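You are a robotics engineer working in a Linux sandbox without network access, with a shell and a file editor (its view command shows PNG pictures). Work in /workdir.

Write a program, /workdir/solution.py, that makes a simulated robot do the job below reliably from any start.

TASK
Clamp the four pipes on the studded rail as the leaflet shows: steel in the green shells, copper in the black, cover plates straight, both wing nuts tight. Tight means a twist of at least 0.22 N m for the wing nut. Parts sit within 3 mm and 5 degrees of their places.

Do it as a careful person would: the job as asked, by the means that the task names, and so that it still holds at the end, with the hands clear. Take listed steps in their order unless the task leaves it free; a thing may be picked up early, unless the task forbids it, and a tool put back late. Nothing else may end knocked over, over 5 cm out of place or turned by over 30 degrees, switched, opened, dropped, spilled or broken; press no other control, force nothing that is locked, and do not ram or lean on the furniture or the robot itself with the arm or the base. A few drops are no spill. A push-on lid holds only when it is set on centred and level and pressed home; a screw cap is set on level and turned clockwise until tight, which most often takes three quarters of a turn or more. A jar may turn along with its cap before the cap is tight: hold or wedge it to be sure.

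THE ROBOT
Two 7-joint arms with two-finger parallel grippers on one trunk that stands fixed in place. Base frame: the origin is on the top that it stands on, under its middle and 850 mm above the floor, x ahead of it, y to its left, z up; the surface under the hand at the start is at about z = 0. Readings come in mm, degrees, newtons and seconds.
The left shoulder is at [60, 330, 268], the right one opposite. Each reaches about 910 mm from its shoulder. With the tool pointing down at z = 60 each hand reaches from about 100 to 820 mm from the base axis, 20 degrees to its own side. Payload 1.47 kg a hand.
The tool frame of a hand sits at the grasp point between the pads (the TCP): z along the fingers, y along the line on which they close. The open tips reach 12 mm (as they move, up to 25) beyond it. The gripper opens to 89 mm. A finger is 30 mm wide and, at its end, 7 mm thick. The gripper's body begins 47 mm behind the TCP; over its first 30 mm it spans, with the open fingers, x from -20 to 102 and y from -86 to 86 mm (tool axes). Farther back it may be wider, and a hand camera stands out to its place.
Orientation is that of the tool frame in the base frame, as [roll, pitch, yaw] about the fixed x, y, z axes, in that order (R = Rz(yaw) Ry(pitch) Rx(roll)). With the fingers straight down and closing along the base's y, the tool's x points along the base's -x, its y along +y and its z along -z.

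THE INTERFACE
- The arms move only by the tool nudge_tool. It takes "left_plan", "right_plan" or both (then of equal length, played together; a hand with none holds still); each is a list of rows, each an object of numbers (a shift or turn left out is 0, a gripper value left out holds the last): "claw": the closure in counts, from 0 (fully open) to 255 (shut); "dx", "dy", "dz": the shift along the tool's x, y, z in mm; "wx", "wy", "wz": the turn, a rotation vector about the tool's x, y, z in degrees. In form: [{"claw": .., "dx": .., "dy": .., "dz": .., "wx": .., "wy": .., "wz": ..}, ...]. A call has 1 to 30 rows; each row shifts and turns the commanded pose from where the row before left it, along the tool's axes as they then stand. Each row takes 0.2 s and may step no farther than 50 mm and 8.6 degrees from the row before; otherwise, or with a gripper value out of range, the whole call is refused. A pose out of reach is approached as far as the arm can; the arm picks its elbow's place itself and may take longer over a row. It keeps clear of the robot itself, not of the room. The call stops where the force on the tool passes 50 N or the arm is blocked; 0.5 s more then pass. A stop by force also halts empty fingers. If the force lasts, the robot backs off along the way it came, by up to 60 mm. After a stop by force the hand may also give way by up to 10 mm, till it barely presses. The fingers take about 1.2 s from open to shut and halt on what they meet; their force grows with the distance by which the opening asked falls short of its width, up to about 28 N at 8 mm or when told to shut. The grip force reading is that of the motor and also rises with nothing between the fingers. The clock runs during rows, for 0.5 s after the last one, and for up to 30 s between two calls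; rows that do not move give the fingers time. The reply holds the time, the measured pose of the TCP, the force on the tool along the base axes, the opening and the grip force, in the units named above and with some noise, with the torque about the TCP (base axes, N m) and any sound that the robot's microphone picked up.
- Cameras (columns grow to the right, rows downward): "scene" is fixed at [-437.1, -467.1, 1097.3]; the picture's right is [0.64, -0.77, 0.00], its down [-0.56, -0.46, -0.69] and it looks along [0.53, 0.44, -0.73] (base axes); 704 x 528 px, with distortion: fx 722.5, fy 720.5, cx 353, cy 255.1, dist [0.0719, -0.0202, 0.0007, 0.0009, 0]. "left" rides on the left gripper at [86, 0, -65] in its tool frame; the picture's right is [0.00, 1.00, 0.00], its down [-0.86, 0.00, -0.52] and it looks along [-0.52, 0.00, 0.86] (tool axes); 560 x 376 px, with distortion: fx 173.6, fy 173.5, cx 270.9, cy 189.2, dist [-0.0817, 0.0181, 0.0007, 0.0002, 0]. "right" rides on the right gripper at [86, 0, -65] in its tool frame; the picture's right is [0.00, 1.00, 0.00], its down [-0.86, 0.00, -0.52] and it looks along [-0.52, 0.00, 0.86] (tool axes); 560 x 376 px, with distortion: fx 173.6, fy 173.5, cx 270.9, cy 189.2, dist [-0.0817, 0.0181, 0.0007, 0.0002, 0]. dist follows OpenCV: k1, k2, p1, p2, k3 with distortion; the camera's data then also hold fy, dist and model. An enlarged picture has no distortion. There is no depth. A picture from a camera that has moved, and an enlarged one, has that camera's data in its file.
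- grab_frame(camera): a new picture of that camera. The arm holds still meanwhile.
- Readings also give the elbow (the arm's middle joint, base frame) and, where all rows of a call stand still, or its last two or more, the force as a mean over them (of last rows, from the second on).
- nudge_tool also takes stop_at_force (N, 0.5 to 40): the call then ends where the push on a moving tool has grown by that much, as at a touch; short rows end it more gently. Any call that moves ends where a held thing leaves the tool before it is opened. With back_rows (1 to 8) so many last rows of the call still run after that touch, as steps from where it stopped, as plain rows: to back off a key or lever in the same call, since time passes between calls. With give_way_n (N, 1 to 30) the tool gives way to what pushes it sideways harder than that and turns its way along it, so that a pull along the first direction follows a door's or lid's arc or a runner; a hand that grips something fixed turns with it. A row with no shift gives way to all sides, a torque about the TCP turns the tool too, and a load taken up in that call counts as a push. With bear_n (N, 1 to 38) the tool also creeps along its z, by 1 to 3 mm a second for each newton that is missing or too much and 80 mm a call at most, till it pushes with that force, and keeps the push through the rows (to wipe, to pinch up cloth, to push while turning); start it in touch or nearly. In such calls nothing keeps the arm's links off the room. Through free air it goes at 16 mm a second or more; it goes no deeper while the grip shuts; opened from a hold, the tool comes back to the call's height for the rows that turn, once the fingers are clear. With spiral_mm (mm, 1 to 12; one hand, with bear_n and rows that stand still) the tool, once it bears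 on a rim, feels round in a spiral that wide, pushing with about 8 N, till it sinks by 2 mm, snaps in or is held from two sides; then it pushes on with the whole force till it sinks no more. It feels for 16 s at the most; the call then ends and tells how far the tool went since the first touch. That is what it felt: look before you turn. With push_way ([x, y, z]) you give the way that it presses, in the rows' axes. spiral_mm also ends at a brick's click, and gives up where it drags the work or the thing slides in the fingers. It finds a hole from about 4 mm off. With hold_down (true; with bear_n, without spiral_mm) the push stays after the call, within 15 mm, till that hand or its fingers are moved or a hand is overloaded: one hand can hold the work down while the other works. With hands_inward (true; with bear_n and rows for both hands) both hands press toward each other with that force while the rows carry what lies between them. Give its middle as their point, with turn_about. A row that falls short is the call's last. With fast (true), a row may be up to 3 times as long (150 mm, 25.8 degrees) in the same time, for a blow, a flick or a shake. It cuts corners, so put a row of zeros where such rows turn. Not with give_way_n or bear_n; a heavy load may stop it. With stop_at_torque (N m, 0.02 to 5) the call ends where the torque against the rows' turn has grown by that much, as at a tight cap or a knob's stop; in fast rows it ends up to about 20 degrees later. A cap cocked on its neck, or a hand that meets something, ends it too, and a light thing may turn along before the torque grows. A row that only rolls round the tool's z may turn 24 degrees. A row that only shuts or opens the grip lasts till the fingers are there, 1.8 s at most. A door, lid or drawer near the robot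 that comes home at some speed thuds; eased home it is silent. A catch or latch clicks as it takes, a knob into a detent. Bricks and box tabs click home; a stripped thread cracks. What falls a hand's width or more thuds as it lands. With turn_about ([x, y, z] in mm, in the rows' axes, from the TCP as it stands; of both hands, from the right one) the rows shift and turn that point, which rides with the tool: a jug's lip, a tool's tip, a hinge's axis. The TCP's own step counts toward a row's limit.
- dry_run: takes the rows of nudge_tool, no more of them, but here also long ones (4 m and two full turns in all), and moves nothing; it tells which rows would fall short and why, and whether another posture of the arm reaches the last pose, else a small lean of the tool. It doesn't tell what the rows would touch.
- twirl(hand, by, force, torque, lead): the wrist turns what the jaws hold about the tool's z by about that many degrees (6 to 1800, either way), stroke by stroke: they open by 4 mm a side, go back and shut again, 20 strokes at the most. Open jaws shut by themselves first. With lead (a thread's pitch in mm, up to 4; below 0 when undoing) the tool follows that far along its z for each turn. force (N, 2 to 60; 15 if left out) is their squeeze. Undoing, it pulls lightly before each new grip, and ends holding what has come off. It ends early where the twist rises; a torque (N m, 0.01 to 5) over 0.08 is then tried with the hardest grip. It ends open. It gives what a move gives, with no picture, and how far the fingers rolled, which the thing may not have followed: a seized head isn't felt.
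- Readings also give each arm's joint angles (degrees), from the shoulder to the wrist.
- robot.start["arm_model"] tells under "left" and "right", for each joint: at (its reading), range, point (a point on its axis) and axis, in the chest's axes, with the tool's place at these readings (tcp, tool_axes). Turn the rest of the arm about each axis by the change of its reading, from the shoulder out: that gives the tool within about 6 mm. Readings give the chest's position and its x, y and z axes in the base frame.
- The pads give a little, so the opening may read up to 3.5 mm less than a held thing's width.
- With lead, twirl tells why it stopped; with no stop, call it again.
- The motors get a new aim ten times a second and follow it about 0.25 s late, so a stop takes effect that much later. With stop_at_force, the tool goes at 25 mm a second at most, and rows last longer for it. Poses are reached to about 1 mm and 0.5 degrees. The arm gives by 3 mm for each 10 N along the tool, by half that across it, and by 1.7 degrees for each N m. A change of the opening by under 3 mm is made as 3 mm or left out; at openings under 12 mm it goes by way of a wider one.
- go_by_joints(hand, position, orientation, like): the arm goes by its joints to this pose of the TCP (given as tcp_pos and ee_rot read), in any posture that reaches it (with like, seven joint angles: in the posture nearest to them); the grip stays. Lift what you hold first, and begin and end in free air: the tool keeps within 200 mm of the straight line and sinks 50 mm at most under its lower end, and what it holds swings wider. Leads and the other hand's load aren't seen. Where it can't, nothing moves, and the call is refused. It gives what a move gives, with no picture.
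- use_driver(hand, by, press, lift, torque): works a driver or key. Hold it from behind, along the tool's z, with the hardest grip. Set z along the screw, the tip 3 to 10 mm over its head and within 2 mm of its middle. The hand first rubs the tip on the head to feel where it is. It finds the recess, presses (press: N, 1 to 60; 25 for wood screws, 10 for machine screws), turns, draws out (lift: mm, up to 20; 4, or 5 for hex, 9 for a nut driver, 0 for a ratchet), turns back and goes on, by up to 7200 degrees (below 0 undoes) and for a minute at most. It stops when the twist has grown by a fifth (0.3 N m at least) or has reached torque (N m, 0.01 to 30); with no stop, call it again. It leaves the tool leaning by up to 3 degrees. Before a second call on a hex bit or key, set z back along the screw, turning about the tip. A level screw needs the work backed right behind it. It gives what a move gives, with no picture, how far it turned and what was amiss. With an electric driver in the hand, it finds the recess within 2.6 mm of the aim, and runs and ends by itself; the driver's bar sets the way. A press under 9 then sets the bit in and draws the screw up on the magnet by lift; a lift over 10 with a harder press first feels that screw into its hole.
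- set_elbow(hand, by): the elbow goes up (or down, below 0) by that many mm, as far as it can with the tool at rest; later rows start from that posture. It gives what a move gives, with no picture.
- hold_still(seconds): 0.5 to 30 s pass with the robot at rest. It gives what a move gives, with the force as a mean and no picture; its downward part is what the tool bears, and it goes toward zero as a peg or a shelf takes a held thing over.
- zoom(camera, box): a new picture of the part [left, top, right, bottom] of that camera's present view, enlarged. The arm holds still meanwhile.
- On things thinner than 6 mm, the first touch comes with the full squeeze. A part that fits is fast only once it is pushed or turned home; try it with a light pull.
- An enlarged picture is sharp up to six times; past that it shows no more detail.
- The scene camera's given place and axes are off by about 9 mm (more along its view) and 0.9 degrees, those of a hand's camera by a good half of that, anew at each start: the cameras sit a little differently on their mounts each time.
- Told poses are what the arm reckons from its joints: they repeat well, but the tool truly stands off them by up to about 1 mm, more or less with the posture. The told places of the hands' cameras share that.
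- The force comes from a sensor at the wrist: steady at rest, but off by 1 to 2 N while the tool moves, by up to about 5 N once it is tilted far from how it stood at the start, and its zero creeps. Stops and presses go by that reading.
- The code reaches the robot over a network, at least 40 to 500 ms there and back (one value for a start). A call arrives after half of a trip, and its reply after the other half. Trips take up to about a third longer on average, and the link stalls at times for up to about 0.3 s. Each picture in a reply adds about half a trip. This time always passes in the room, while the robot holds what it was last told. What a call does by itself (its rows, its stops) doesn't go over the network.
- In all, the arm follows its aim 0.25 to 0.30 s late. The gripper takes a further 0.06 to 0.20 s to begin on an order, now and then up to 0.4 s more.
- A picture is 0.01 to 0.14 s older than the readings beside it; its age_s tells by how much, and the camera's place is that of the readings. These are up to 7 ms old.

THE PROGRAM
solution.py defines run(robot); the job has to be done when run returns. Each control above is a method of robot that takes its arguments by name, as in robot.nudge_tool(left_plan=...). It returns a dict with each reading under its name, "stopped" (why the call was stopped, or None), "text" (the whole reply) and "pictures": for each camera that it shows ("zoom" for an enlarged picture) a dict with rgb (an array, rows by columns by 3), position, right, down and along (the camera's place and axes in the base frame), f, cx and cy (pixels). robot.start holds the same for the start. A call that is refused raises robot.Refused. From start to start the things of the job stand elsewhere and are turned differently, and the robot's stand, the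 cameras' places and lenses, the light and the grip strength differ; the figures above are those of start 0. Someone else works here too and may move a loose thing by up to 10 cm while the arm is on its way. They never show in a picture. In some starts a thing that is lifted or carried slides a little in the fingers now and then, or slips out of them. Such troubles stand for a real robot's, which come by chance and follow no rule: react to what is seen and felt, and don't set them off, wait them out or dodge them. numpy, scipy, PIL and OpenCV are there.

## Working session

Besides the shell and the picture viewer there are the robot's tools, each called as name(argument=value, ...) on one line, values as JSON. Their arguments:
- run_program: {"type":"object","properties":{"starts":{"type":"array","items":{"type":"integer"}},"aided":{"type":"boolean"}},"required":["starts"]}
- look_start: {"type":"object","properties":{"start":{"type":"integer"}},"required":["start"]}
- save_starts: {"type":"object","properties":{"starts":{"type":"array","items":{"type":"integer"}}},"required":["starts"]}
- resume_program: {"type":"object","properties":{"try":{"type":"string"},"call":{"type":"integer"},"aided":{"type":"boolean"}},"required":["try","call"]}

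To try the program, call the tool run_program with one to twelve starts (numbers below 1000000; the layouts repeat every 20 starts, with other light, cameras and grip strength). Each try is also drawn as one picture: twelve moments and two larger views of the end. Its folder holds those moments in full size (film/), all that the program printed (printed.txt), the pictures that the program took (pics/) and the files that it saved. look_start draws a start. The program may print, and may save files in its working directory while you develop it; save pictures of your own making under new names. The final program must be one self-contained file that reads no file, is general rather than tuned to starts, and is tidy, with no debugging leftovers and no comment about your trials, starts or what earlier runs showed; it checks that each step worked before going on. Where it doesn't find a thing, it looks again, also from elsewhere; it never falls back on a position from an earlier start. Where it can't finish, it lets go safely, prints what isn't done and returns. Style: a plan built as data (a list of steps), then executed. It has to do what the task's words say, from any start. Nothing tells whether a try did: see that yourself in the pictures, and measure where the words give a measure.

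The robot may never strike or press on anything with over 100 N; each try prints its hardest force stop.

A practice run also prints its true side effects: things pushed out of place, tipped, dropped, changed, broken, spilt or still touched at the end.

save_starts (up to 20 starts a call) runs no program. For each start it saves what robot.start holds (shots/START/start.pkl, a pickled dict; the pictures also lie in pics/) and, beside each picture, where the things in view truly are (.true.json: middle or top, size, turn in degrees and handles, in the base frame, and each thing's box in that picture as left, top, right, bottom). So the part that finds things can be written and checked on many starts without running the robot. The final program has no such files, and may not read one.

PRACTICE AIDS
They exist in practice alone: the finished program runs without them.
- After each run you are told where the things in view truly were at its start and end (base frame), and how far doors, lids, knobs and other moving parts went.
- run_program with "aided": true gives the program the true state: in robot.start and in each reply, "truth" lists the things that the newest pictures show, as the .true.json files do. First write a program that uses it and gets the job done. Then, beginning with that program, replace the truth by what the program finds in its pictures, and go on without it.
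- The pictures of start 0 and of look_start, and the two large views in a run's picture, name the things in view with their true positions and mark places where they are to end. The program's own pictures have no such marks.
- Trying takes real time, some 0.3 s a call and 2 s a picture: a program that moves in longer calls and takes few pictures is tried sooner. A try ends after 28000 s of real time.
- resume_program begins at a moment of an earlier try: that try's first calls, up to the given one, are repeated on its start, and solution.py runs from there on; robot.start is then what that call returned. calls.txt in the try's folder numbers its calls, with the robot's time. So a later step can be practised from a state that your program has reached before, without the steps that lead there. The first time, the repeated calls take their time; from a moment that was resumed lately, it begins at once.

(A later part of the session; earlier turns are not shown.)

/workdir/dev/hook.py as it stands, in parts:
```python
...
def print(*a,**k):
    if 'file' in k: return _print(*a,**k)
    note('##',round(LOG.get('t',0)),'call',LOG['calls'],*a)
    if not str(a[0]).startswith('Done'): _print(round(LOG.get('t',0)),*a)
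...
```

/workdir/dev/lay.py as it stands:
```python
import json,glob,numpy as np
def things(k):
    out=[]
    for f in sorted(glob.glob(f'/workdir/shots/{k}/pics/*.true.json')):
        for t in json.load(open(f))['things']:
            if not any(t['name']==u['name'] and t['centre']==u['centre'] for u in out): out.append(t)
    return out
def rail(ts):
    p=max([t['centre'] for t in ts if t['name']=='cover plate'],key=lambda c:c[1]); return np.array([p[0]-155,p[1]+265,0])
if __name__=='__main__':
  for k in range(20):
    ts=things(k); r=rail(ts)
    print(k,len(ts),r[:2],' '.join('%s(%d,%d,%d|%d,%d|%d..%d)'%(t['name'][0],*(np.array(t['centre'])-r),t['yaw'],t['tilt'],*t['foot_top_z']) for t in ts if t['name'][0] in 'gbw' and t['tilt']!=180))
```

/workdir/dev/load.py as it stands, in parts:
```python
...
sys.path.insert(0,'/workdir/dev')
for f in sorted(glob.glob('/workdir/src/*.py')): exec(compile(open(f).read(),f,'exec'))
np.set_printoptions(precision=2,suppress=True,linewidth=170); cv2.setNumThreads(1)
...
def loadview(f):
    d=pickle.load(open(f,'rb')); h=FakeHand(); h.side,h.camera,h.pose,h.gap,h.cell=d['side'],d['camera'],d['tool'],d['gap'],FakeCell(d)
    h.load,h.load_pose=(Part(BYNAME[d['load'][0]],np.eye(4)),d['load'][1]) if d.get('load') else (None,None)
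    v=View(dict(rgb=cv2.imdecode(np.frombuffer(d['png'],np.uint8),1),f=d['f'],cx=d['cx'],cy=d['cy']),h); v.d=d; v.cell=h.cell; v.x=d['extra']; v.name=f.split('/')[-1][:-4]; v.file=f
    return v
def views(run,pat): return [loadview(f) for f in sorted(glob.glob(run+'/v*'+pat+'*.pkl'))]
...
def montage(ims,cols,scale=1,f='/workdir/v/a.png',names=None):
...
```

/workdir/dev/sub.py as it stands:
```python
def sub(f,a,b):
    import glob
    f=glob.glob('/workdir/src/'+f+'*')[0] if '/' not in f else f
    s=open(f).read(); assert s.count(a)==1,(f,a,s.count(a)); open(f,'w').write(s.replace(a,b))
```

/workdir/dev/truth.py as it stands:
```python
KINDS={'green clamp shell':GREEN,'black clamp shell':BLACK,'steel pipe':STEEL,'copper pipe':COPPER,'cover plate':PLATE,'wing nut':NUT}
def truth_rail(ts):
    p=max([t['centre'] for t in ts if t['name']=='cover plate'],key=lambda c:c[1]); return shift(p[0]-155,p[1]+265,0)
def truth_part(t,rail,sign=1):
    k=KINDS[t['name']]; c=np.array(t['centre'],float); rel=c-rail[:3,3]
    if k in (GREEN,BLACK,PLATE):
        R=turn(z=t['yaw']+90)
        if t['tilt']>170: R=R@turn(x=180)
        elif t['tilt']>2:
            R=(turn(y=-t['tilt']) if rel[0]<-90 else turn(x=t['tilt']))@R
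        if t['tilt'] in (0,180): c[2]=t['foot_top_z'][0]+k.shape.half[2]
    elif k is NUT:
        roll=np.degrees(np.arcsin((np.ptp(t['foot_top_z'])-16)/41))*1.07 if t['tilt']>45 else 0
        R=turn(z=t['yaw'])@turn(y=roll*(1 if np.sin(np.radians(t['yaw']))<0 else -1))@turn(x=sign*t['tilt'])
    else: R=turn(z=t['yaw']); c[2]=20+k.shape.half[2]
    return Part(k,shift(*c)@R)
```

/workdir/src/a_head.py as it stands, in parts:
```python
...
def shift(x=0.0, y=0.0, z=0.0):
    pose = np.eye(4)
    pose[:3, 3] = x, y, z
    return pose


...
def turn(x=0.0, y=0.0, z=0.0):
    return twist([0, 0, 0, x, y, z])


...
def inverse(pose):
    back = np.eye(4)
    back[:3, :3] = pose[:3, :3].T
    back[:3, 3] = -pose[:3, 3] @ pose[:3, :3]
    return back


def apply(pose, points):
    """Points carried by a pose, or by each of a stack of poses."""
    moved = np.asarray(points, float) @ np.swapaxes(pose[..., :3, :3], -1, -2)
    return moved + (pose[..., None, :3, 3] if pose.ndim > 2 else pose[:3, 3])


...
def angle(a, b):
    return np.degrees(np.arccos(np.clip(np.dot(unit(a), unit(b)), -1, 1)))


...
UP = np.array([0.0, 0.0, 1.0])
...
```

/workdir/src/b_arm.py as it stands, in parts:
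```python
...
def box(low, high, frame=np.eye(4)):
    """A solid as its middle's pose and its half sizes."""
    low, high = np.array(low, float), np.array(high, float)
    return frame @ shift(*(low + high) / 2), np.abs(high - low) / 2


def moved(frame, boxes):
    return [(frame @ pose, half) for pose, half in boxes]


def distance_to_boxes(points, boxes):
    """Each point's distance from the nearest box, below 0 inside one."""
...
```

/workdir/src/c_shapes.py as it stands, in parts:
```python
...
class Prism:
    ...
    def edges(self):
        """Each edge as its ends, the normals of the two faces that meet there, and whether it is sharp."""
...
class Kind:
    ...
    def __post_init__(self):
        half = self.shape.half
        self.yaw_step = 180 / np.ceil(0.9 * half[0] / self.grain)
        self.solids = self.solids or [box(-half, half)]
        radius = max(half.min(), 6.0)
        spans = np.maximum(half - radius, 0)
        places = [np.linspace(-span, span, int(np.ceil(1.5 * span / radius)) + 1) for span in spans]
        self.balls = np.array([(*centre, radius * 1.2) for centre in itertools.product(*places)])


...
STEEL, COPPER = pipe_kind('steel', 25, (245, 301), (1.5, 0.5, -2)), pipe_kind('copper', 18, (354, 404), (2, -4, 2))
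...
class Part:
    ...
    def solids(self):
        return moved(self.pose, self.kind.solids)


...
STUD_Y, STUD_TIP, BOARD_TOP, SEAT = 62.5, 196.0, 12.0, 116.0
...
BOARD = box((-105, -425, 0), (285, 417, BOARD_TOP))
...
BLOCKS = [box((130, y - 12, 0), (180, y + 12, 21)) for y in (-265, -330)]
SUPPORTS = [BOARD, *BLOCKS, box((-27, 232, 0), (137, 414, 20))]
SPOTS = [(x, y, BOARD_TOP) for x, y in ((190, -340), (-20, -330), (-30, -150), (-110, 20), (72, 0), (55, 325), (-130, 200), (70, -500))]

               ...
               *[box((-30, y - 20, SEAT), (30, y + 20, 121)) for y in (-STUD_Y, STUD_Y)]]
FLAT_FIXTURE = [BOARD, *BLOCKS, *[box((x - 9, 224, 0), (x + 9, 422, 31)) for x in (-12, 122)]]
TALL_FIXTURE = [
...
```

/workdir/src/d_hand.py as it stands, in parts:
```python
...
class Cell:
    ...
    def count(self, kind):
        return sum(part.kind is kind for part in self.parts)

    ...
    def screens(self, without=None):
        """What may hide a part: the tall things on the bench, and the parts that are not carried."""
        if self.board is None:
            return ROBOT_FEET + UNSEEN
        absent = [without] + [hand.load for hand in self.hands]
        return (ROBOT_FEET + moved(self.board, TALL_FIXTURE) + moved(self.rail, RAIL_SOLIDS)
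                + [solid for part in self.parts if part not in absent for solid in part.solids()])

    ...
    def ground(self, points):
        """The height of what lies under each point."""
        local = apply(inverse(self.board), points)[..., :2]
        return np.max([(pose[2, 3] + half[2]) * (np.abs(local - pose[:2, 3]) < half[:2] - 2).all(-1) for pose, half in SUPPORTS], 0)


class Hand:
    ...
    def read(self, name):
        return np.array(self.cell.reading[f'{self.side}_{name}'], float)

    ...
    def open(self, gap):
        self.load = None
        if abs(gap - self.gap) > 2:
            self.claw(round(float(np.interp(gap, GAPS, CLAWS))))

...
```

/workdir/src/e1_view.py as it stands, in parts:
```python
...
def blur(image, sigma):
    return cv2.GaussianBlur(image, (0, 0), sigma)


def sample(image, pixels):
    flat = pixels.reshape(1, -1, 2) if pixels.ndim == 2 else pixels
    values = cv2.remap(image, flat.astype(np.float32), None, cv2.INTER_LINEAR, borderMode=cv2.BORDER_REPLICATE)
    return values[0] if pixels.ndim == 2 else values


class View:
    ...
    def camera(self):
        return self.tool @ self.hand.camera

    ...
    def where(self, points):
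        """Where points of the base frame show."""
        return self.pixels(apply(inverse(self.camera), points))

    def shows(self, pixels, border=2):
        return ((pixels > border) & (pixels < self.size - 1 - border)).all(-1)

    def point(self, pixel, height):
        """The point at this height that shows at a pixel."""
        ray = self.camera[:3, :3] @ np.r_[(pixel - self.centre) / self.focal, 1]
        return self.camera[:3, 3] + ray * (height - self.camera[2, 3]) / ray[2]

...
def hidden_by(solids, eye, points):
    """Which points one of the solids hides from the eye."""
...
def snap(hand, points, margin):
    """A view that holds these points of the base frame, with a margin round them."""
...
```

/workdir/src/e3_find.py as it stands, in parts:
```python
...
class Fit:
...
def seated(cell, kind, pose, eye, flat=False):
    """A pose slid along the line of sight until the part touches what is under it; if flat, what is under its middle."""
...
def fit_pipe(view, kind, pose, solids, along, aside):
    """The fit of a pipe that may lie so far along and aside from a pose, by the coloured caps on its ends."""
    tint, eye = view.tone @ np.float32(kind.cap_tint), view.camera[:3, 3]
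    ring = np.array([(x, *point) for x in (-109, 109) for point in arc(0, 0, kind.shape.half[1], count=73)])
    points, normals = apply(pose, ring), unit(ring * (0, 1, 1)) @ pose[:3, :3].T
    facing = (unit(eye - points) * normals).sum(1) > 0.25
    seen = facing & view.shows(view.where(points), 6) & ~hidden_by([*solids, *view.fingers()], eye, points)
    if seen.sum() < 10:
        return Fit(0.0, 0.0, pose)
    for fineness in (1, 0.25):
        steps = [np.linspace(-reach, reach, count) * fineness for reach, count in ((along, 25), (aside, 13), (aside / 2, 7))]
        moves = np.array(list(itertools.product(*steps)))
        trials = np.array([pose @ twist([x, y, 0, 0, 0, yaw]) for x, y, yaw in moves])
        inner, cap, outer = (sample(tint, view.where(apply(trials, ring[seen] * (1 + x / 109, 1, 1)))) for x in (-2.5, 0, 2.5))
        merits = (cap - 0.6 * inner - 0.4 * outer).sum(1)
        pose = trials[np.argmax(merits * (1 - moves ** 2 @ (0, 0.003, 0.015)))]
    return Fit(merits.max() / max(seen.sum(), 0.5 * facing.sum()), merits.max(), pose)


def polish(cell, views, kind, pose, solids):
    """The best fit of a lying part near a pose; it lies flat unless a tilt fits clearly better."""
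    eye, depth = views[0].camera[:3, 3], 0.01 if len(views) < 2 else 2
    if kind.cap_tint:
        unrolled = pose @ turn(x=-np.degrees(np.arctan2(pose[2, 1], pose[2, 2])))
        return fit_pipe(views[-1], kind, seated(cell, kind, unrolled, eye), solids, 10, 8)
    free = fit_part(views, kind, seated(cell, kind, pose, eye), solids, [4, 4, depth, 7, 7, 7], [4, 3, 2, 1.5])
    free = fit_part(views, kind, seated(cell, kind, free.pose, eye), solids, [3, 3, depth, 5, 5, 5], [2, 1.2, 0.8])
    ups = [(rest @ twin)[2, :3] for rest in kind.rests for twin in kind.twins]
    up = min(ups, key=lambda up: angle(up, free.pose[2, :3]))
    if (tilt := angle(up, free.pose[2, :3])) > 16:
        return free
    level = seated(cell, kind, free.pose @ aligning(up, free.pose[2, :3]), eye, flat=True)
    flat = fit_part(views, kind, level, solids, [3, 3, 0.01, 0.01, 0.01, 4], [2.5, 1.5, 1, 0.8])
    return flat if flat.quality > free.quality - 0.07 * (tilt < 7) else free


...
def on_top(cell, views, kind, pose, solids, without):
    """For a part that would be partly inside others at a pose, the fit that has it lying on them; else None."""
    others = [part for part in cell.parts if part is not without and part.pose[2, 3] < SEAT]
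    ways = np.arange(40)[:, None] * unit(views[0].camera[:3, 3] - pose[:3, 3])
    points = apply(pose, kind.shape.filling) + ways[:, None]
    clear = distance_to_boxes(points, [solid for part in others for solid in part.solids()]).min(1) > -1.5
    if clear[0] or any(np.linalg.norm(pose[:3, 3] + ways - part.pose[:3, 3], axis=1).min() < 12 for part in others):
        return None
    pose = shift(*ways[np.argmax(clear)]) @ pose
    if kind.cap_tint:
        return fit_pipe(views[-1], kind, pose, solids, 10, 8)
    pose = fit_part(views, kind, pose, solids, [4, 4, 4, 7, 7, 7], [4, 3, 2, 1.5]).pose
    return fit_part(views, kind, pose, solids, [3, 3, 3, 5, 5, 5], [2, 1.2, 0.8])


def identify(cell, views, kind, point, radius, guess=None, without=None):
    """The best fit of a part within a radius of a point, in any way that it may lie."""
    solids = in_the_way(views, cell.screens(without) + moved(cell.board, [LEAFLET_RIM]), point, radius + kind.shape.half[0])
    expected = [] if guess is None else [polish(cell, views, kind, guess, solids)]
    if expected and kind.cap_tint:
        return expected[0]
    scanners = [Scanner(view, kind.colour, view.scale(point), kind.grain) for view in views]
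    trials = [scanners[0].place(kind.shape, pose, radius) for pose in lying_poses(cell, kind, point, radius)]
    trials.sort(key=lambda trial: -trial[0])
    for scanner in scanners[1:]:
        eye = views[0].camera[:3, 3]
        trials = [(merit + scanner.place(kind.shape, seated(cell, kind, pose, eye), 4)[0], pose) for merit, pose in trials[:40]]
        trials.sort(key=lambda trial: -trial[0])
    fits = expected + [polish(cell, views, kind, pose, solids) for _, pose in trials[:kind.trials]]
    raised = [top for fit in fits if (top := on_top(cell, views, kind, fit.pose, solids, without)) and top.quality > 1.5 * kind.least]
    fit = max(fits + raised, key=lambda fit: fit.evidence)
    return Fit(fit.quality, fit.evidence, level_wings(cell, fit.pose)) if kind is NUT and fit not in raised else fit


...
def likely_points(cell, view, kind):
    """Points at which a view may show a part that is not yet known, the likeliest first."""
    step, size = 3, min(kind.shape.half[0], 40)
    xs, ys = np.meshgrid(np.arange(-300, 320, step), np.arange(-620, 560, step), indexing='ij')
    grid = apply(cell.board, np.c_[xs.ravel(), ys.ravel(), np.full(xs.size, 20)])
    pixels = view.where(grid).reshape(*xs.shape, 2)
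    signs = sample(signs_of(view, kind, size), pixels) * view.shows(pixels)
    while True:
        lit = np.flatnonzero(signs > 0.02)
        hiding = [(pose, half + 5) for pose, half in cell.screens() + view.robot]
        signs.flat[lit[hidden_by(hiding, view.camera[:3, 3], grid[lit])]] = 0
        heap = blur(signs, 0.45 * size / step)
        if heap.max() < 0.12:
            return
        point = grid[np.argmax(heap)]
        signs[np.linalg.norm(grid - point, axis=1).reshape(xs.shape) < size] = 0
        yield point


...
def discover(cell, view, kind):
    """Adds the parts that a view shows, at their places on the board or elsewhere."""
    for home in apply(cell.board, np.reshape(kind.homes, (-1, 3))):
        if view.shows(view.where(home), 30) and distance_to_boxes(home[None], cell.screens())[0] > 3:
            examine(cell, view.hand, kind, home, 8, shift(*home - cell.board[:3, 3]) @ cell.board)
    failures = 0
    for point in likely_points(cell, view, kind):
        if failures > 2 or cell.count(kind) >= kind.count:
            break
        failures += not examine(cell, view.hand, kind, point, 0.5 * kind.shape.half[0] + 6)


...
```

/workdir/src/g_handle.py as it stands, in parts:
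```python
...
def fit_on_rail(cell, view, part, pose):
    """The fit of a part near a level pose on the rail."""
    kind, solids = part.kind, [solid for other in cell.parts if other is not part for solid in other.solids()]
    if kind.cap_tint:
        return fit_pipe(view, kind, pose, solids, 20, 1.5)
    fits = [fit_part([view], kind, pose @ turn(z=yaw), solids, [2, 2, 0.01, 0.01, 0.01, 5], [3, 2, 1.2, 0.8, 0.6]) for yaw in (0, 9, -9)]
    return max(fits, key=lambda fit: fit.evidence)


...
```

View /workdir/v/a.png

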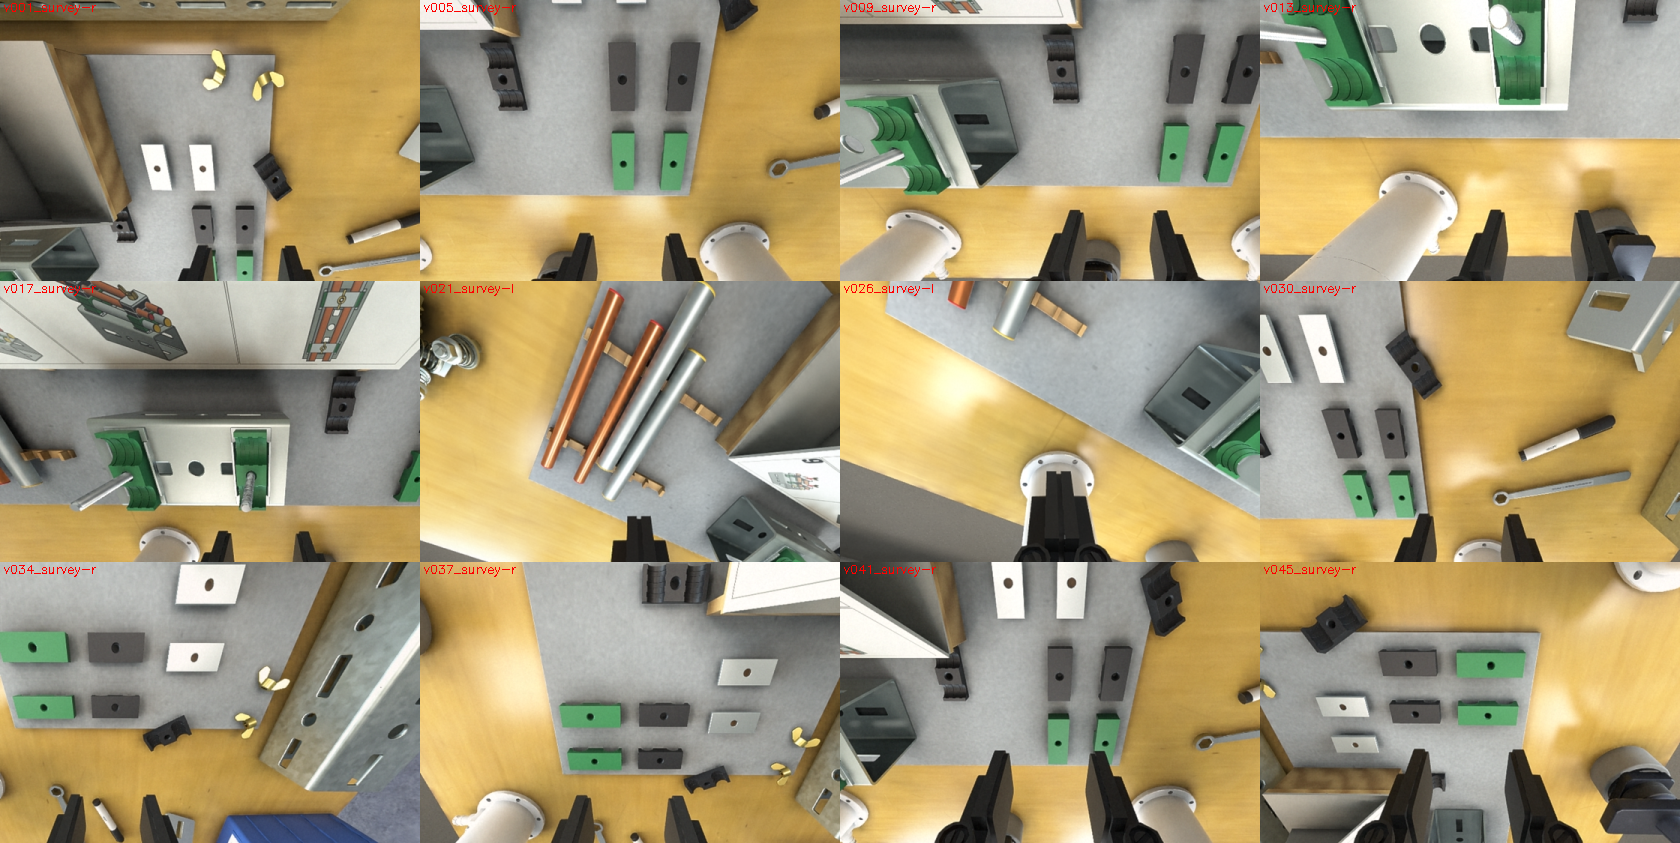

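```bash
cd /workdir && cat > dev/t_pipes.py <<'E'
exec(open('/workdir/dev/load.py').read())
def likely_pipes(cell, view, kind):
    step, half = 2, 130
    steps = np.arange(-half, half + 1) * step
    middle = view.point(view.size / 2, 30)
    grid = middle + np.dstack([*np.meshgrid(steps, steps), np.zeros((len(steps),) * 2)])
    pixels = view.where(grid)
    hidden = hidden_by(cell.screens() + view.robot, view.camera[:3, 3], grid.reshape(-1, 3)).reshape(grid.shape[:2])
    layers = np.dstack([sample(view.tone.mean(2), pixels), sample(view.likeness(kind.colour), pixels) * view.shows(pixels) * ~hidden])
    found = []
    r=kind.shape.half[1]
    for yaw in np.arange(0, 180, 3):
        matrix = cv2.getRotationMatrix2D((half, half), yaw, 1)
        tone, likeness = cv2.split(cv2.warpAffine(layers, matrix, layers.shape[:2]))
        tone = cv2.blur(tone, (5, 1))
        rims = cv2.erode(tone, np.ones((3, 1), np.uint8)); k=round(0.9*r/step)
        ridge = cv2.blur(tone, (1, k|1)) - np.maximum(np.roll(rims, k, 0), np.roll(rims, -k, 0))
        signs = np.clip(ridge / 0.15, 0, 1) * cv2.blur(likeness, (1, k|1))
        merits = cv2.blur(signs, (111, 1), borderType=cv2.BORDER_CONSTANT)
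        r_, c_ = np.unravel_index(np.argmax(merits), merits.shape)
        found.append((merits[r_, c_], shift(*middle) @ turn(z=yaw) @ shift(steps[c_], steps[r_])))
    chosen=[]
    for merit,pose in sorted(found,key=lambda e:-e[0]):
        if all(np.abs(apply(inverse(o),pose[:3,3]))[1]>r or angle(o[:3,0],pose[:3,0]) % 165 > 15 for _,o in chosen): chosen.append((merit,pose))
        if len(chosen)>2: break
    return chosen
def truthp(v,kind): return [t for t in things(v) if t['name']==kind.name]
def things(v):
    t=v.d['truth']; return t['things'] if isinstance(t,dict) else t or []
if __name__=='__main__':
    for run in sys.argv[1:]:
        for f in sorted(glob.glob(run+'/v*survey*.pkl'))[:int(os.environ.get('N',8))]:
            v=loadview(f); out=[]
            for kind in(STEEL,COPPER):
                keep=v.cell.parts; v.cell.parts=[p for p in keep if p.kind is not kind or p.placed]
                t0=time.time(); c=likely_pipes(v.cell,v,kind); dt=time.time()-t0; v.cell.parts=keep
                for m,P in c:
                    ts=truthp(v,kind); e=min((apply(inverse(P),t['centre']) for t in ts),key=lambda e:abs(e[0])/5+abs(e[1]),default=np.full(3,999))
                    out.append('%.2f%s'%(m,'(%.0f,%.0f)'%(e[0],e[1]) if abs(e[1])<12 and abs(e[0])<120 else '        '))
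                out.append('|')
            print(run[-12:],v.name,(v.x['spot']-v.cell.board[:3,3]).round()[:2],*out,'%.1fs'%dt)
E
N=30 python3 dev/t_pipes.py runs/047_start206 runs/046_start200; ls -d runs/*/v001* | wc -l
```

```text
047_start206 v001_survey-r [ 190. -340.] 0.48         0.31         0.28         | 0.00         0.00         0.00         | 1.0s
047_start206 v005_survey-r [ -20. -330.] 0.73         0.39         0.28         | 0.00         0.00         0.00         | 0.9s
047_start206 v009_survey-r [ -30. -150.] 0.58         0.39         0.36         | 0.00         0.00         0.00         | 1.0s
047_start206 v013_survey-r [-110.   20.] 0.57         0.26         0.25         | 0.00         0.00         0.00         | 1.0s
047_start206 v017_survey-r [72. -0.] 0.53         0.29         0.28         | 0.00         0.00         0.00         | 1.1s
047_start206 v021_survey-l [ 55. 325.] 1.00(8,4) 1.00(5,1) 0.56(-51,-2) | 0.62(0,-3) 0.35(75,1) 0.22(72,2) | 1.1s
047_start206 v026_survey-l [-130.  200.] 0.51         0.31         0.27         | 0.10(-4,-6) 0.09         0.09         | 1.0s
047_start206 v030_survey-r [  69. -500.] 0.82         0.40         0.35         | 0.00         0.00         0.00         | 0.9s
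047_start206 v034_survey-r [ 190. -340.] 0.64         0.36         0.33         | 0.00         0.00         0.00         | 1.0s
047_start206 v037_survey-r [  11. -308.] 0.54         0.39         0.33         | 0.00         0.00         0.00         | 0.9s
047_start206 v041_survey-r [  11. -308.] 0.69         0.35         0.26         | 0.00         0.00         0.00         | 0.9s
047_start206 v045_survey-r [ -20. -330.] 0.86         0.38         0.30         | 0.00         0.00         0.00         | 1.0s
047_start206 v049_survey-r [ -30. -150.] 0.64         0.37         0.35         | 0.00         0.00         0.00         | 1.1s
047_start206 v059_survey-r [ 228. -298.] 0.63         0.31         0.26         | 0.00         0.00         0.00         | 1.0s
047_start206 v063_survey-r [ 228. -298.] 0.28         0.27         0.27         | 0.00         0.00         0.00         | 1.1s
047_start206 v067_survey-r [ 190. -340.] 0.60         0.52         0.36         | 0.00         0.00         0.00         | 1.1s
047_start206 v071_survey-r [ -20. -330.] 0.82         0.37         0.28         | 0.00         0.00         0.00         | 1.1s
047_start206 v075_survey-r [  69. -500.] 0.82         0.37         0.36         | 0.00         0.00         0.00         | 1.0s
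047_start206 v079_survey-r [ -30. -150.] 0.60         0.54         0.25         | 0.00         0.00         0.00         | 1.0s
047_start206 v083_survey-r [72. -0.] 0.46         0.14         0.13         | 0.00         0.00         0.00         | 1.0s
047_start206 v087_survey-r [-110.   20.] 0.60         0.25         0.21         | 0.00         0.00         0.00         | 1.0s
047_start206 v091_survey-l [-130.  200.] 0.81(35,-1) 0.35         0.33         | 0.47(35,-2) 0.19         0.17(84,-1) | 1.0s
047_start206 v112_survey-l [159. 329.] 1.00(14,3) 0.40(-86,-3) 0.31         | 0.45(7,-3) 0.23(8,6) 0.16         | 1.0s
046_start200 v001_survey-r [ 189. -340.] 0.25         0.22         0.22         | 0.00         0.00         0.00         | 1.0s
046_start200 v002_survey-r [ -21. -330.] 0.42         0.27         0.27         | 0.00         0.00         0.00         | 1.1s
046_start200 v003_survey-r [ -30. -150.] 0.30         0.26         0.25         | 0.00         0.00         0.00         | 1.1s
046_start200 v004_survey-r [-110.   20.] 0.49         0.35         0.29         | 0.00         0.00         0.00         | 1.0s
046_start200 v005_survey-r [72. -0.] 0.48         0.30         0.29         | 0.00         0.00         0.00         | 0.9s
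046_start200 v006_survey-l [ 56. 325.] 0.42         0.36         0.32         | 0.58(-1,-1) 0.21(88,2) 0.21(30,8) | 1.0s
91
```

```bash
cd /workdir && cat > /tmp/prof.py <<'E'
exec(open('/workdir/dev/load.py').read())
ims=[];names=[]
for run in sorted(glob.glob('runs/04[01]_*')+glob.glob('runs/03[89]_*'))[::2]:
    for f in sorted(glob.glob(run+'/v0[0-4]*survey*.pkl')):
        d=pickle.load(open(f,'rb'))
        if abs((d['extra']['spot']-d['board'][:3,3])[1]-301)<5:
            v=loadview(f); xs,ys=np.meshgrid(np.arange(-75,185,1.),np.arange(220,430,1.))
            ims.append(sample(v.rgb,v.where(apply(v.cell.board,np.dstack([xs,ys,30+0*xs]))))); names.append(run[-12:]); break
print(len(ims)); montage(ims[:24],6,1,names=names)
E
python3 /tmp/prof.py
```

```text
15
```

View /workdir/v/a.png

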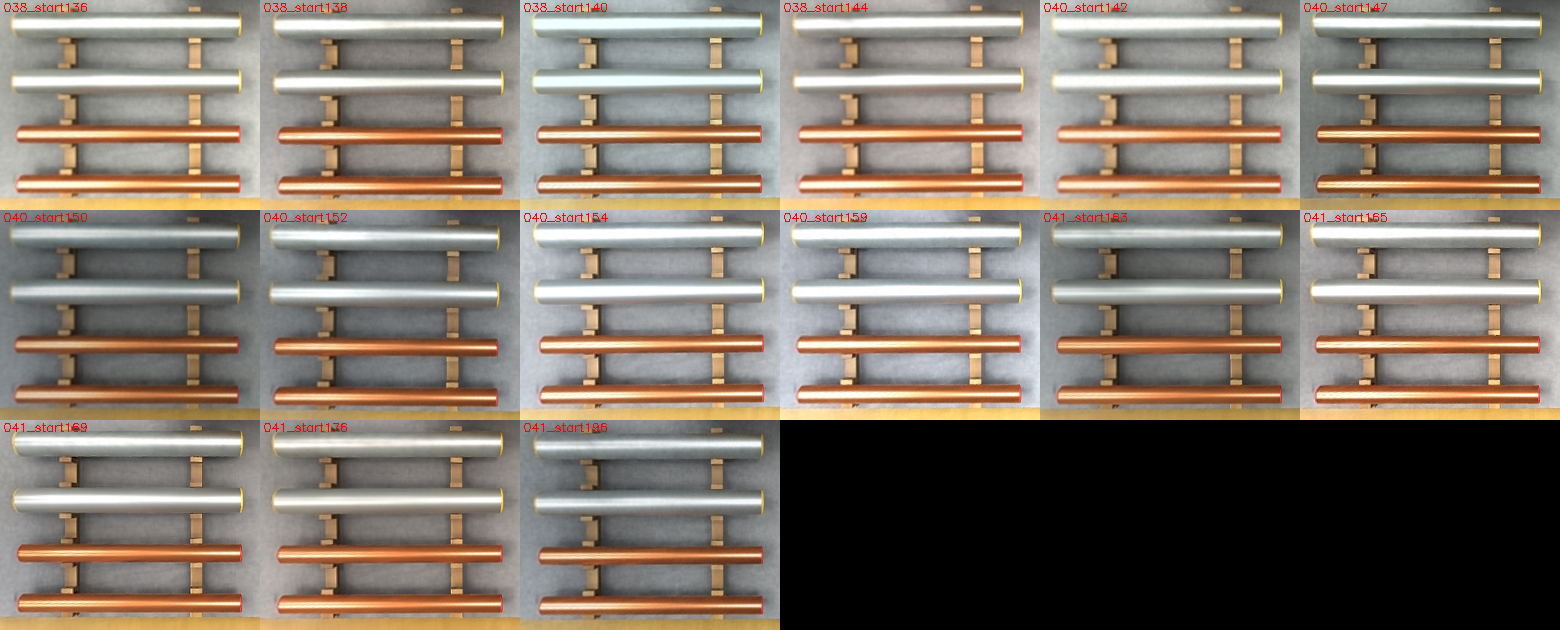

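```bash
cd /workdir && python3 - <<'E'
s=open('dev/t_pipes.py').read()
a=s.index("        rims = "); b=s.index("        merits = ")
s=s[:a]+'''        k=round(float(os.environ.get('K',0.65))*r/step)
        ridge = tone - np.maximum(np.roll(tone, k, 0), np.roll(tone, -k, 0))
        signs = np.clip(ridge / float(os.environ.get('S',0.1)), -1, 1) * np.minimum(2*cv2.blur(likeness, (1, 2*k+1)),1)
'''+s[b:]
open('dev/t_pipes.py','w').write(s)
E
(N=30 python3 dev/t_pipes.py runs/047_start206 runs/046_start200 > /tmp/a.txt &  N=4 python3 dev/t_pipes.py runs/040_start150 runs/041_start163 runs/041_start196 runs/040_start142 runs/038_start136 runs/041_start176 > /tmp/b.txt; wait); cat /tmp/a.txt /tmp/b.txt
```

```text
047_start206 v001_survey-r [ 190. -340.] 0.48         0.34         0.27         | 0.00         0.00         0.00         | 1.1s
047_start206 v005_survey-r [ -20. -330.] 0.79         0.31         0.23         | 0.00         0.00         0.00         | 1.1s
047_start206 v009_survey-r [ -30. -150.] 0.38         0.35         0.34         | 0.00         0.00         0.00         | 1.0s
047_start206 v013_survey-r [-110.   20.] 0.36         0.26         0.20         | 0.00         0.00         0.00         | 1.0s
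047_start206 v017_survey-r [72. -0.] 0.34         0.22         0.20         | 0.00         0.00         0.00         | 1.0s
047_start206 v021_survey-l [ 55. 325.] 1.00(8,4) 0.70(-57,-4) 0.23         | 0.98(0,-1) 0.47(-113,4) 0.24         | 1.0s
047_start206 v026_survey-l [-130.  200.] 0.30         0.27(-5,-3) 0.25         | 0.11         0.11         0.10(1,-10) | 0.9s
047_start206 v030_survey-r [  69. -500.] 0.75         0.29         0.27         | 0.00         0.00         0.00         | 1.0s
047_start206 v034_survey-r [ 190. -340.] 0.73         0.31         0.26         | 0.00         0.00         0.00         | 1.1s
047_start206 v037_survey-r [  11. -308.] 0.70         0.33         0.29         | 0.00         0.00         0.00         | 1.0s
047_start206 v041_survey-r [  11. -308.] 0.86         0.31         0.21         | 0.00         0.00         0.00         | 1.0s
047_start206 v045_survey-r [ -20. -330.] 0.77         0.31         0.18         | 0.00         0.00         0.00         | 1.0s
047_start206 v049_survey-r [ -30. -150.] 0.35         0.35         0.29         | 0.00         0.00         0.00         | 1.0s
047_start206 v059_survey-r [ 228. -298.] 0.60         0.32         0.20         | 0.00         0.00         0.00         | 1.1s
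047_start206 v063_survey-r [ 228. -298.] 0.19         0.17         0.14         | 0.00         0.00         0.00         | 1.0s
047_start206 v067_survey-r [ 190. -340.] 0.49         0.29         0.27         | 0.00         0.00         0.00         | 1.0s
047_start206 v071_survey-r [ -20. -330.] 0.82         0.29         0.18         | 0.00         0.00         0.00         | 1.0s
047_start206 v075_survey-r [  69. -500.] 0.75         0.37         0.24         | 0.00         0.00         0.00         | 1.1s
047_start206 v079_survey-r [ -30. -150.] 0.47         0.38         0.31         | 0.00         0.00         0.00         | 1.0s
047_start206 v083_survey-r [72. -0.] 0.24         0.14         0.11         | 0.00         0.00         0.00         | 1.0s
047_start206 v087_survey-r [-110.   20.] 0.38         0.24         0.23         | 0.00         0.00         0.00         | 1.0s
047_start206 v091_survey-l [-130.  200.] 0.82(3,-7) 0.35         0.31         | 0.84(35,-2) 0.23         0.23         | 1.1s
047_start206 v112_survey-l [159. 329.] 1.00(12,1) 0.24         0.18         | 0.87(3,1) 0.44(97,3) 0.14         | 0.9s
046_start200 v001_survey-r [ 189. -340.] 0.28         0.20         0.16         | 0.00         0.00         0.00         | 1.0s
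046_start200 v002_survey-r [ -21. -330.] 0.41         0.22         0.19         | 0.00         0.00         0.00         | 1.0s
046_start200 v003_survey-r [ -30. -150.] 0.33         0.28         0.22         | 0.00         0.00         0.00         | 1.0s
046_start200 v004_survey-r [-110.   20.] 0.24         0.23         0.20         | 0.00         0.00         0.00         | 1.0s
046_start200 v005_survey-r [72. -0.] 0.36         0.24(-62,11) 0.19         | 0.00         0.00         0.00         | 1.0s
046_start200 v006_survey-l [ 56. 325.] 0.46         0.32         0.31         | 0.92(-3,1) 0.16         0.16         | 1.0s
040_start150 v014_survey-r [ 189. -341.] 0.61         0.39         0.19         | 0.00         0.00         0.00         | 0.9s
040_start150 v027_survey-r [ -21. -330.] 0.86         0.31         0.22         | 0.00         0.00         0.00         | 1.0s
040_start150 v030_survey-l [ 56. 301.] 1.00(6,5) 0.75(-54,-3) 0.32         | 0.94(-2,-0) 0.47(111,3) 0.21         | 1.0s
041_start163 v014_survey-r [ 191. -340.] 0.77         0.55         0.24         | 0.00         0.00         0.00         | 0.9s
041_start163 v029_survey-r [ -19. -330.] 0.80         0.32         0.27         | 0.00         0.00         0.00         | 1.0s
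041_start163 v032_survey-l [ 55. 301.] 1.00(9,2) 0.58(-81,3) 0.35         | 1.00(1,-1) 0.15         0.14         | 1.0s
041_start163 v051_survey-r [ -45. -391.] 0.73         0.28         0.25         | 0.00         0.00         0.00         | 1.0s
041_start196 v014_survey-r [ 191. -340.] 0.68         0.35         0.30         | 0.00         0.00         0.00         | 0.8s
041_start196 v031_survey-r [ -19. -330.] 0.78         0.31         0.25         | 0.00         0.00         0.00         | 1.0s
041_start196 v037_survey-r [ -30. -150.] 0.43         0.35         0.31         | 0.00         0.00         0.00         | 1.0s
041_start196 v040_survey-l [ 54. 301.] 1.00(6,4) 0.76(-54,-2) 0.36         | 0.97(0,1) 0.24         0.17         | 1.0s
040_start142 v014_survey-r [ 190. -340.] 0.37         0.37         0.20         | 0.00         0.00         0.00         | 0.9s
040_start142 v027_survey-r [ -20. -330.] 0.79         0.32         0.23         | 0.00         0.00         0.00         | 1.0s
040_start142 v030_survey-l [ 55. 301.] 1.00(8,2) 0.66(-54,-2) 0.32         | 0.88(-0,1) 0.47(112,3) 0.24         | 1.0s
040_start142 v058_survey-r [-121. -185.] 0.33         0.20         0.18         | 0.00         0.00         0.00         | 1.1s
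038_start136 v014_survey-r [ 189. -340.] 0.76         0.32         0.26         | 0.00         0.00         0.00         | 0.9s
038_start136 v028_survey-r [ -21. -330.] 0.78         0.31         0.22         | 0.00         0.00         0.00         | 0.9s
038_start136 v030_survey-r [ -30. -150.] 0.37         0.35         0.29         | 0.00         0.00         0.00         | 1.0s
038_start136 v032_survey-l [ 56. 301.] 1.00(8,4) 0.74(-46,-2) 0.32         | 0.93(0,1) 0.42(-104,3) 0.17         | 1.0s
041_start176 v014_survey-r [ 191. -340.] 0.63         0.47         0.30         | 0.00         0.00         0.00         | 0.9s
041_start176 v033_survey-r [ -19. -330.] 0.79         0.34         0.30         | 0.00         0.00         0.00         | 0.9s
041_start176 v039_survey-r [ -30. -150.] 0.38         0.34         0.26         | 0.00         0.00         0.00         | 1.1s
041_start176 v042_survey-l [ 54. 301.] 1.00(10,3) 0.30         0.29         | 1.00(2,-0) 0.16         0.15         | 1.1s
```

```bash
cd /workdir && grep -n "cap_tint" src/*.py | cut -c1-170; cat > /tmp/ed.py <<'E'
exec(open('dev/sub.py').read())
import re,glob
for f in glob.glob('src/*.py'):
    s=open(f).read()
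    s=s.replace('np.float32(kind.cap_tint)','np.float32(kind.CAPTINT)').replace('kind.cap_tint','kind.is_pipe').replace('CAPTINT','cap_tint')
    open(f,'w').write(s)
sub('c_','''        half = self.shape.half
        self.yaw_step''','''        half, self.is_pipe = self.shape.half, bool(self.cap_tint)
        self.yaw_step''')
sub('c_','''SUPPORTS = [BOARD, *BLOCKS, box((-27, 232, 0), (137, 414, 20))]
''','''RACK_BARS = [box((x - 9, 224, 0), (x + 9, 422, 20)) for x in (-12, 122)]
RACK_LIPS = [box((x - 9, y0, 0), (x + 9, y1, 26)) for x in (-12, 122)       # as high as they lift a pipe that misses its slot
             for y0, y1 in ((224, 239), (251, 295), (307, 349), (359, 399), (409, 422))]
SUPPORTS = [BOARD, *BLOCKS, *RACK_BARS, *RACK_LIPS]
''')
sub('c_',"*[box((x - 9, 224, 0), (x + 9, 422, 31)) for x in (-12, 122)]]","*moved(shift(z=11), RACK_BARS)]")
sub('e3_','''def polish(cell, views, kind, pose, solids):
    """The best fit of a lying part near a pose; it lies flat unless a tilt fits clearly better."""
    eye, depth = views[0].camera[:3, 3], 0.01 if len(views) < 2 else 2
    if kind.is_pipe:
        unrolled = pose @ turn(x=-np.degrees(np.arctan2(pose[2, 1], pose[2, 2])))
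        return fit_pipe(views[-1], kind, seated(cell, kind, unrolled, eye), solids, 10, 8)
''','''def pipe_at_rest(cell, kind, pose, eye, without):
    """A pipe's pose slid along the line of sight, and tipped, until it rests on what is under it."""
    along, heights, slopes = np.arange(-110.0, 111, 4), np.arange(80.0), np.linspace(-0.25, 0.25, 101)
    radius, yaw = kind.shape.half[1], np.degrees(np.arctan2(pose[1, 0], pose[0, 0]))
    line = apply(shift(*pose[:2, 3]) @ turn(z=yaw), np.outer(along, (1, 0, 0)))
    others = [solid for part in cell.parts if part is not without and part.pose[2, 3] < SEAT for solid in part.solids()]
    blocked = distance_to_boxes(line[:, None] + np.outer(heights, UP), others) < radius - 3
    floor = np.maximum(cell.ground(line) + radius, (blocked * (heights + 3)).max(1))
    middles = (floor - np.outer(slopes, along)).max(1)
    way = (eye - pose[:3, 3]) / (eye[2] - pose[2, 3])
    return shift(*pose[:3, 3] + way * (middles.min() - pose[2, 3])) @ turn(z=yaw) @ turn(y=-np.degrees(slopes[np.argmin(middles)]))


def likely_pipes(cell, view, kind, least):
    """Poses at which a view shows a long bar, lightest along its middle, that is not a known pipe; the clearest first."""
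    known = [part for part in cell.parts if part.kind.is_pipe and part.pose[2, 3] < SEAT]
    hiding = [solid for solid in cell.screens() if not any(np.allclose(solid[0][:3, 3], part.pose[:3, 3]) for part in known)]
    steps, flank, middle = np.arange(-340, 341, 2), round(kind.shape.half[1] / 3), view.point(view.size / 2, 30)
    grid = middle + np.dstack([*np.meshgrid(steps, steps), np.zeros((len(steps),) * 2)])
    pixels, found = view.where(grid), []
    shown = view.shows(pixels) & ~hidden_by(hiding + view.robot, view.camera[:3, 3], grid.reshape(-1, 3)).reshape(grid.shape[:2])
    layers = np.dstack([sample(view.tone.mean(2), pixels), sample(view.likeness(kind.colour), pixels) * shown])
    for yaw in range(0, 180, 3):
        turned = cv2.warpAffine(layers, cv2.getRotationMatrix2D((len(steps) // 2,) * 2, yaw, 1), shown.shape)
        turned = cv2.blur(turned, (5, 1))
        flanks = np.array([np.roll(turned, side * flank, 0) for side in (1, -1)])
        signs = np.clip((turned[..., 0] - flanks[..., 0].max(0)) / 0.1, -1, 1) * np.minimum(2 * flanks[..., 1].min(0), 1)
        merits = cv2.blur(signs, (111, 1), borderType=cv2.BORDER_CONSTANT)
        found += [(line.max(), shift(*middle) @ turn(z=yaw) @ shift(steps[np.argmax(line)], y))
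                  for y, line in zip(steps, merits) if line.max() > least]
    taken = [part.pose for part in known if part.kind is kind]
    for _, pose in sorted(found, key=lambda entry: -entry[0]):
        if all(np.abs(apply(inverse(other) @ pose, [(-50, 0, 0), (50, 0, 0)])[:, 1]).max() > 16 for other in taken):
            taken.append(pose)
            yield pose


def identify_pipe(cell, view, kind, radius, guess, solids, without):
    """The fit of a lying pipe within a radius of a guess, or without one, wherever the view shows a new one."""
    fit = Fit(0.0, 0.0, next(likely_pipes(cell, view, kind, 0.5), None) if guess is None else guess)
    for along, aside in ((np.clip(radius, 10, 20), 8), (6, 4)) if fit.pose is not None else ():
        fit = fit_pipe(view, kind, pipe_at_rest(cell, kind, fit.pose, view.camera[:3, 3], without), solids, along, aside)
    return fit


def polish(cell, views, kind, pose, solids):
    """The best fit of a lying part near a pose; it lies flat unless a tilt fits clearly better."""
    eye, depth = views[0].camera[:3, 3], 0.01 if len(views) < 2 else 2
''')
sub('e3_','''    if kind.is_pipe:
        return fit_pipe(views[-1], kind, pose, solids, 10, 8)
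    pose = fit_part''','''    pose = fit_part''')
sub('e3_','''    expected = [] if guess is None else [polish(cell, views, kind, guess, solids)]
    if expected and kind.is_pipe:
        return expected[0]
''','''    if kind.is_pipe:
        return identify_pipe(cell, views[-1], kind, radius, guess, solids, without)
    expected = [] if guess is None else [polish(cell, views, kind, guess, solids)]
''')
sub('e3_',"np.minimum(edges[-1 if kind.is_pipe else -3] / 0.04, 1)","np.minimum(edges[-3] / 0.04, 1)")
sub('e3_','''    """Points at which a view may show a part that is not yet known, the likeliest first."""
''','''    """Points at which a view may show a part that is not yet known, the likeliest first."""
    if kind.is_pipe:
        wide = snap(view.hand, view.point(view.size / 2, 30), 300)
        yield from (pose[:3, 3] for pose in likely_pipes(cell, wide, kind, 0.35))
        return
''')
sub('e3_','''    failures = 0
    for point in likely_points(cell, view, kind):
        if failures > 2 or cell.count(kind) >= kind.count:
            break
        failures''','''    failures, points = 0, likely_points(cell, view, kind)
    while failures < 3 and cell.count(kind) < kind.count and (point := next(points, None)) is not None:
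        failures''')
E
python3 /tmp/ed.py; grep -n "views" src/e3_find.py src/g_handle.py | grep -v "def " | cut -c1-140 | head -40
```

```text
src/c_shapes.py:146:    cap_tint: tuple = ()    # for a pipe, the weights of red, green and blue that bring out its caps
src/c_shapes.py:179:def pipe_kind(metal, diameter, slots, cap_tint):
src/c_shapes.py:185:                cap_tint=cap_tint, solids=[box(-half, half, turn(x=roll)) for roll in range(0, 180, 45)], least=0.2)
src/e3_find.py:47:    tint, eye = view.tone @ np.float32(kind.cap_tint), view.camera[:3, 3]
src/e3_find.py:67:    if kind.cap_tint:
src/e3_find.py:103:    if kind.cap_tint:
src/e3_find.py:113:    if expected and kind.cap_tint:
src/e3_find.py:134:    return view.likeness(kind.colour) * np.minimum(edges[-1 if kind.cap_tint else -3] / 0.04, 1)
src/e3_find.py:160:    if guess is None and not kind.cap_tint and 0.5 < fit.quality / kind.least < 1.8:      # perhaps only a piece of the part was met
src/f_choose.py:199:    pipes = [other for other in cell.parts if other is not part and other.kind.cap_tint and other.pose[2, 3] < SEAT]
src/f_choose.py:246:    ways = list(itertools.islice(lengthwise_ways(cell, part), 6)) if part.kind.cap_tint else []
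src/f_choose.py:247:    if not part.kind.cap_tint or cell.ground(part.pose[:3, 3]) <= BOARD_TOP:
src/f_choose.py:263:    floor = part.pose[2, 3] + 2 if part.kind.cap_tint else cell.ground(part.pose[:3, 3])      # a pipe is met above the rack's lips
src/g_handle.py:16:    if kind.cap_tint:
src/g_handle.py:31:    elif kind.cap_tint or part.pose[2, 3] < SEAT:       # what is on a stud cannot have left it
src/g_handle.py:55:    if part.kind.cap_tint:
src/g_handle.py:128:        part.pose = shift(*(0.95 if part.kind.cap_tint else 0.6) * (hand.pose - rake.start)[:3, 3]) @ part.pose
src/g_handle.py:168:    if part.kind.cap_tint:
src/g_handle.py:189:        if distance < 3 and degrees < 2.5 and (along < leeway or not part.kind.cap_tint):
src/g_handle.py:207:    if part.kind.cap_tint:
src/g_handle.py:214:    lowest, highest = (-9, 9) if part.kind.cap_tint else (-3, 5 + part.kind.overreach)     # a pipe's height in the fingers is not seen
src/e3_find.py:41:    pose = refine(views, kind.shape, kind.colour, pose, spread, reaches, solids, axes)
src/e3_find.py:42:    return Fit(*judge(views, kind.shape, kind.colour, pose, solids), pose)
src/e3_find.py:111:    eye, depth = views[0].camera[:3, 3], 0.01 if len(views) < 2 else 2
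src/e3_find.py:112:    free = fit_part(views, kind, seated(cell, kind, pose, eye), solids, [4, 4, depth, 7, 7, 7], [4, 3, 2, 1.5])
src/e3_find.py:113:    free = fit_part(views, kind, seated(cell, kind, free.pose, eye), solids, [3, 3, depth, 5, 5, 5], [2, 1.2, 0.8])
src/e3_find.py:119:    flat = fit_part(views, kind, level, solids, [3, 3, 0.01, 0.01, 0.01, 4], [2.5, 1.5, 1, 0.8])
src/e3_find.py:139:    ways = np.arange(40)[:, None] * unit(views[0].camera[:3, 3] - pose[:3, 3])
src/e3_find.py:145:    pose = fit_part(views, kind, pose, solids, [4, 4, 4, 7, 7, 7], [4, 3, 2, 1.5]).pose
src/e3_find.py:146:    return fit_part(views, kind, pose, solids, [3, 3, 3, 5, 5, 5], [2, 1.2, 0.8])
src/e3_find.py:151:    solids = in_the_way(views, cell.screens(without) + moved(cell.board, [LEAFLET_RIM]), point, radius + kind.shape.half[
src/e3_find.py:153:        return identify_pipe(cell, views[-1], kind, radius, guess, solids, without)
src/e3_find.py:154:    expected = [] if guess is None else [polish(cell, views, kind, guess, solids)]
src/e3_find.py:155:    scanners = [Scanner(view, kind.colour, view.scale(point), kind.grain) for view in views]
src/e3_find.py:159:        eye = views[0].camera[:3, 3]
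src/e3_find.py:162:    fits = expected + [polish(cell, views, kind, pose, solids) for _, pose in trials[:kind.trials]]
src/e3_find.py:163:    raised = [top for fit in fits if (top := on_top(cell, views, kind, fit.pose, solids, without)) and top.quality > 1.5 
```

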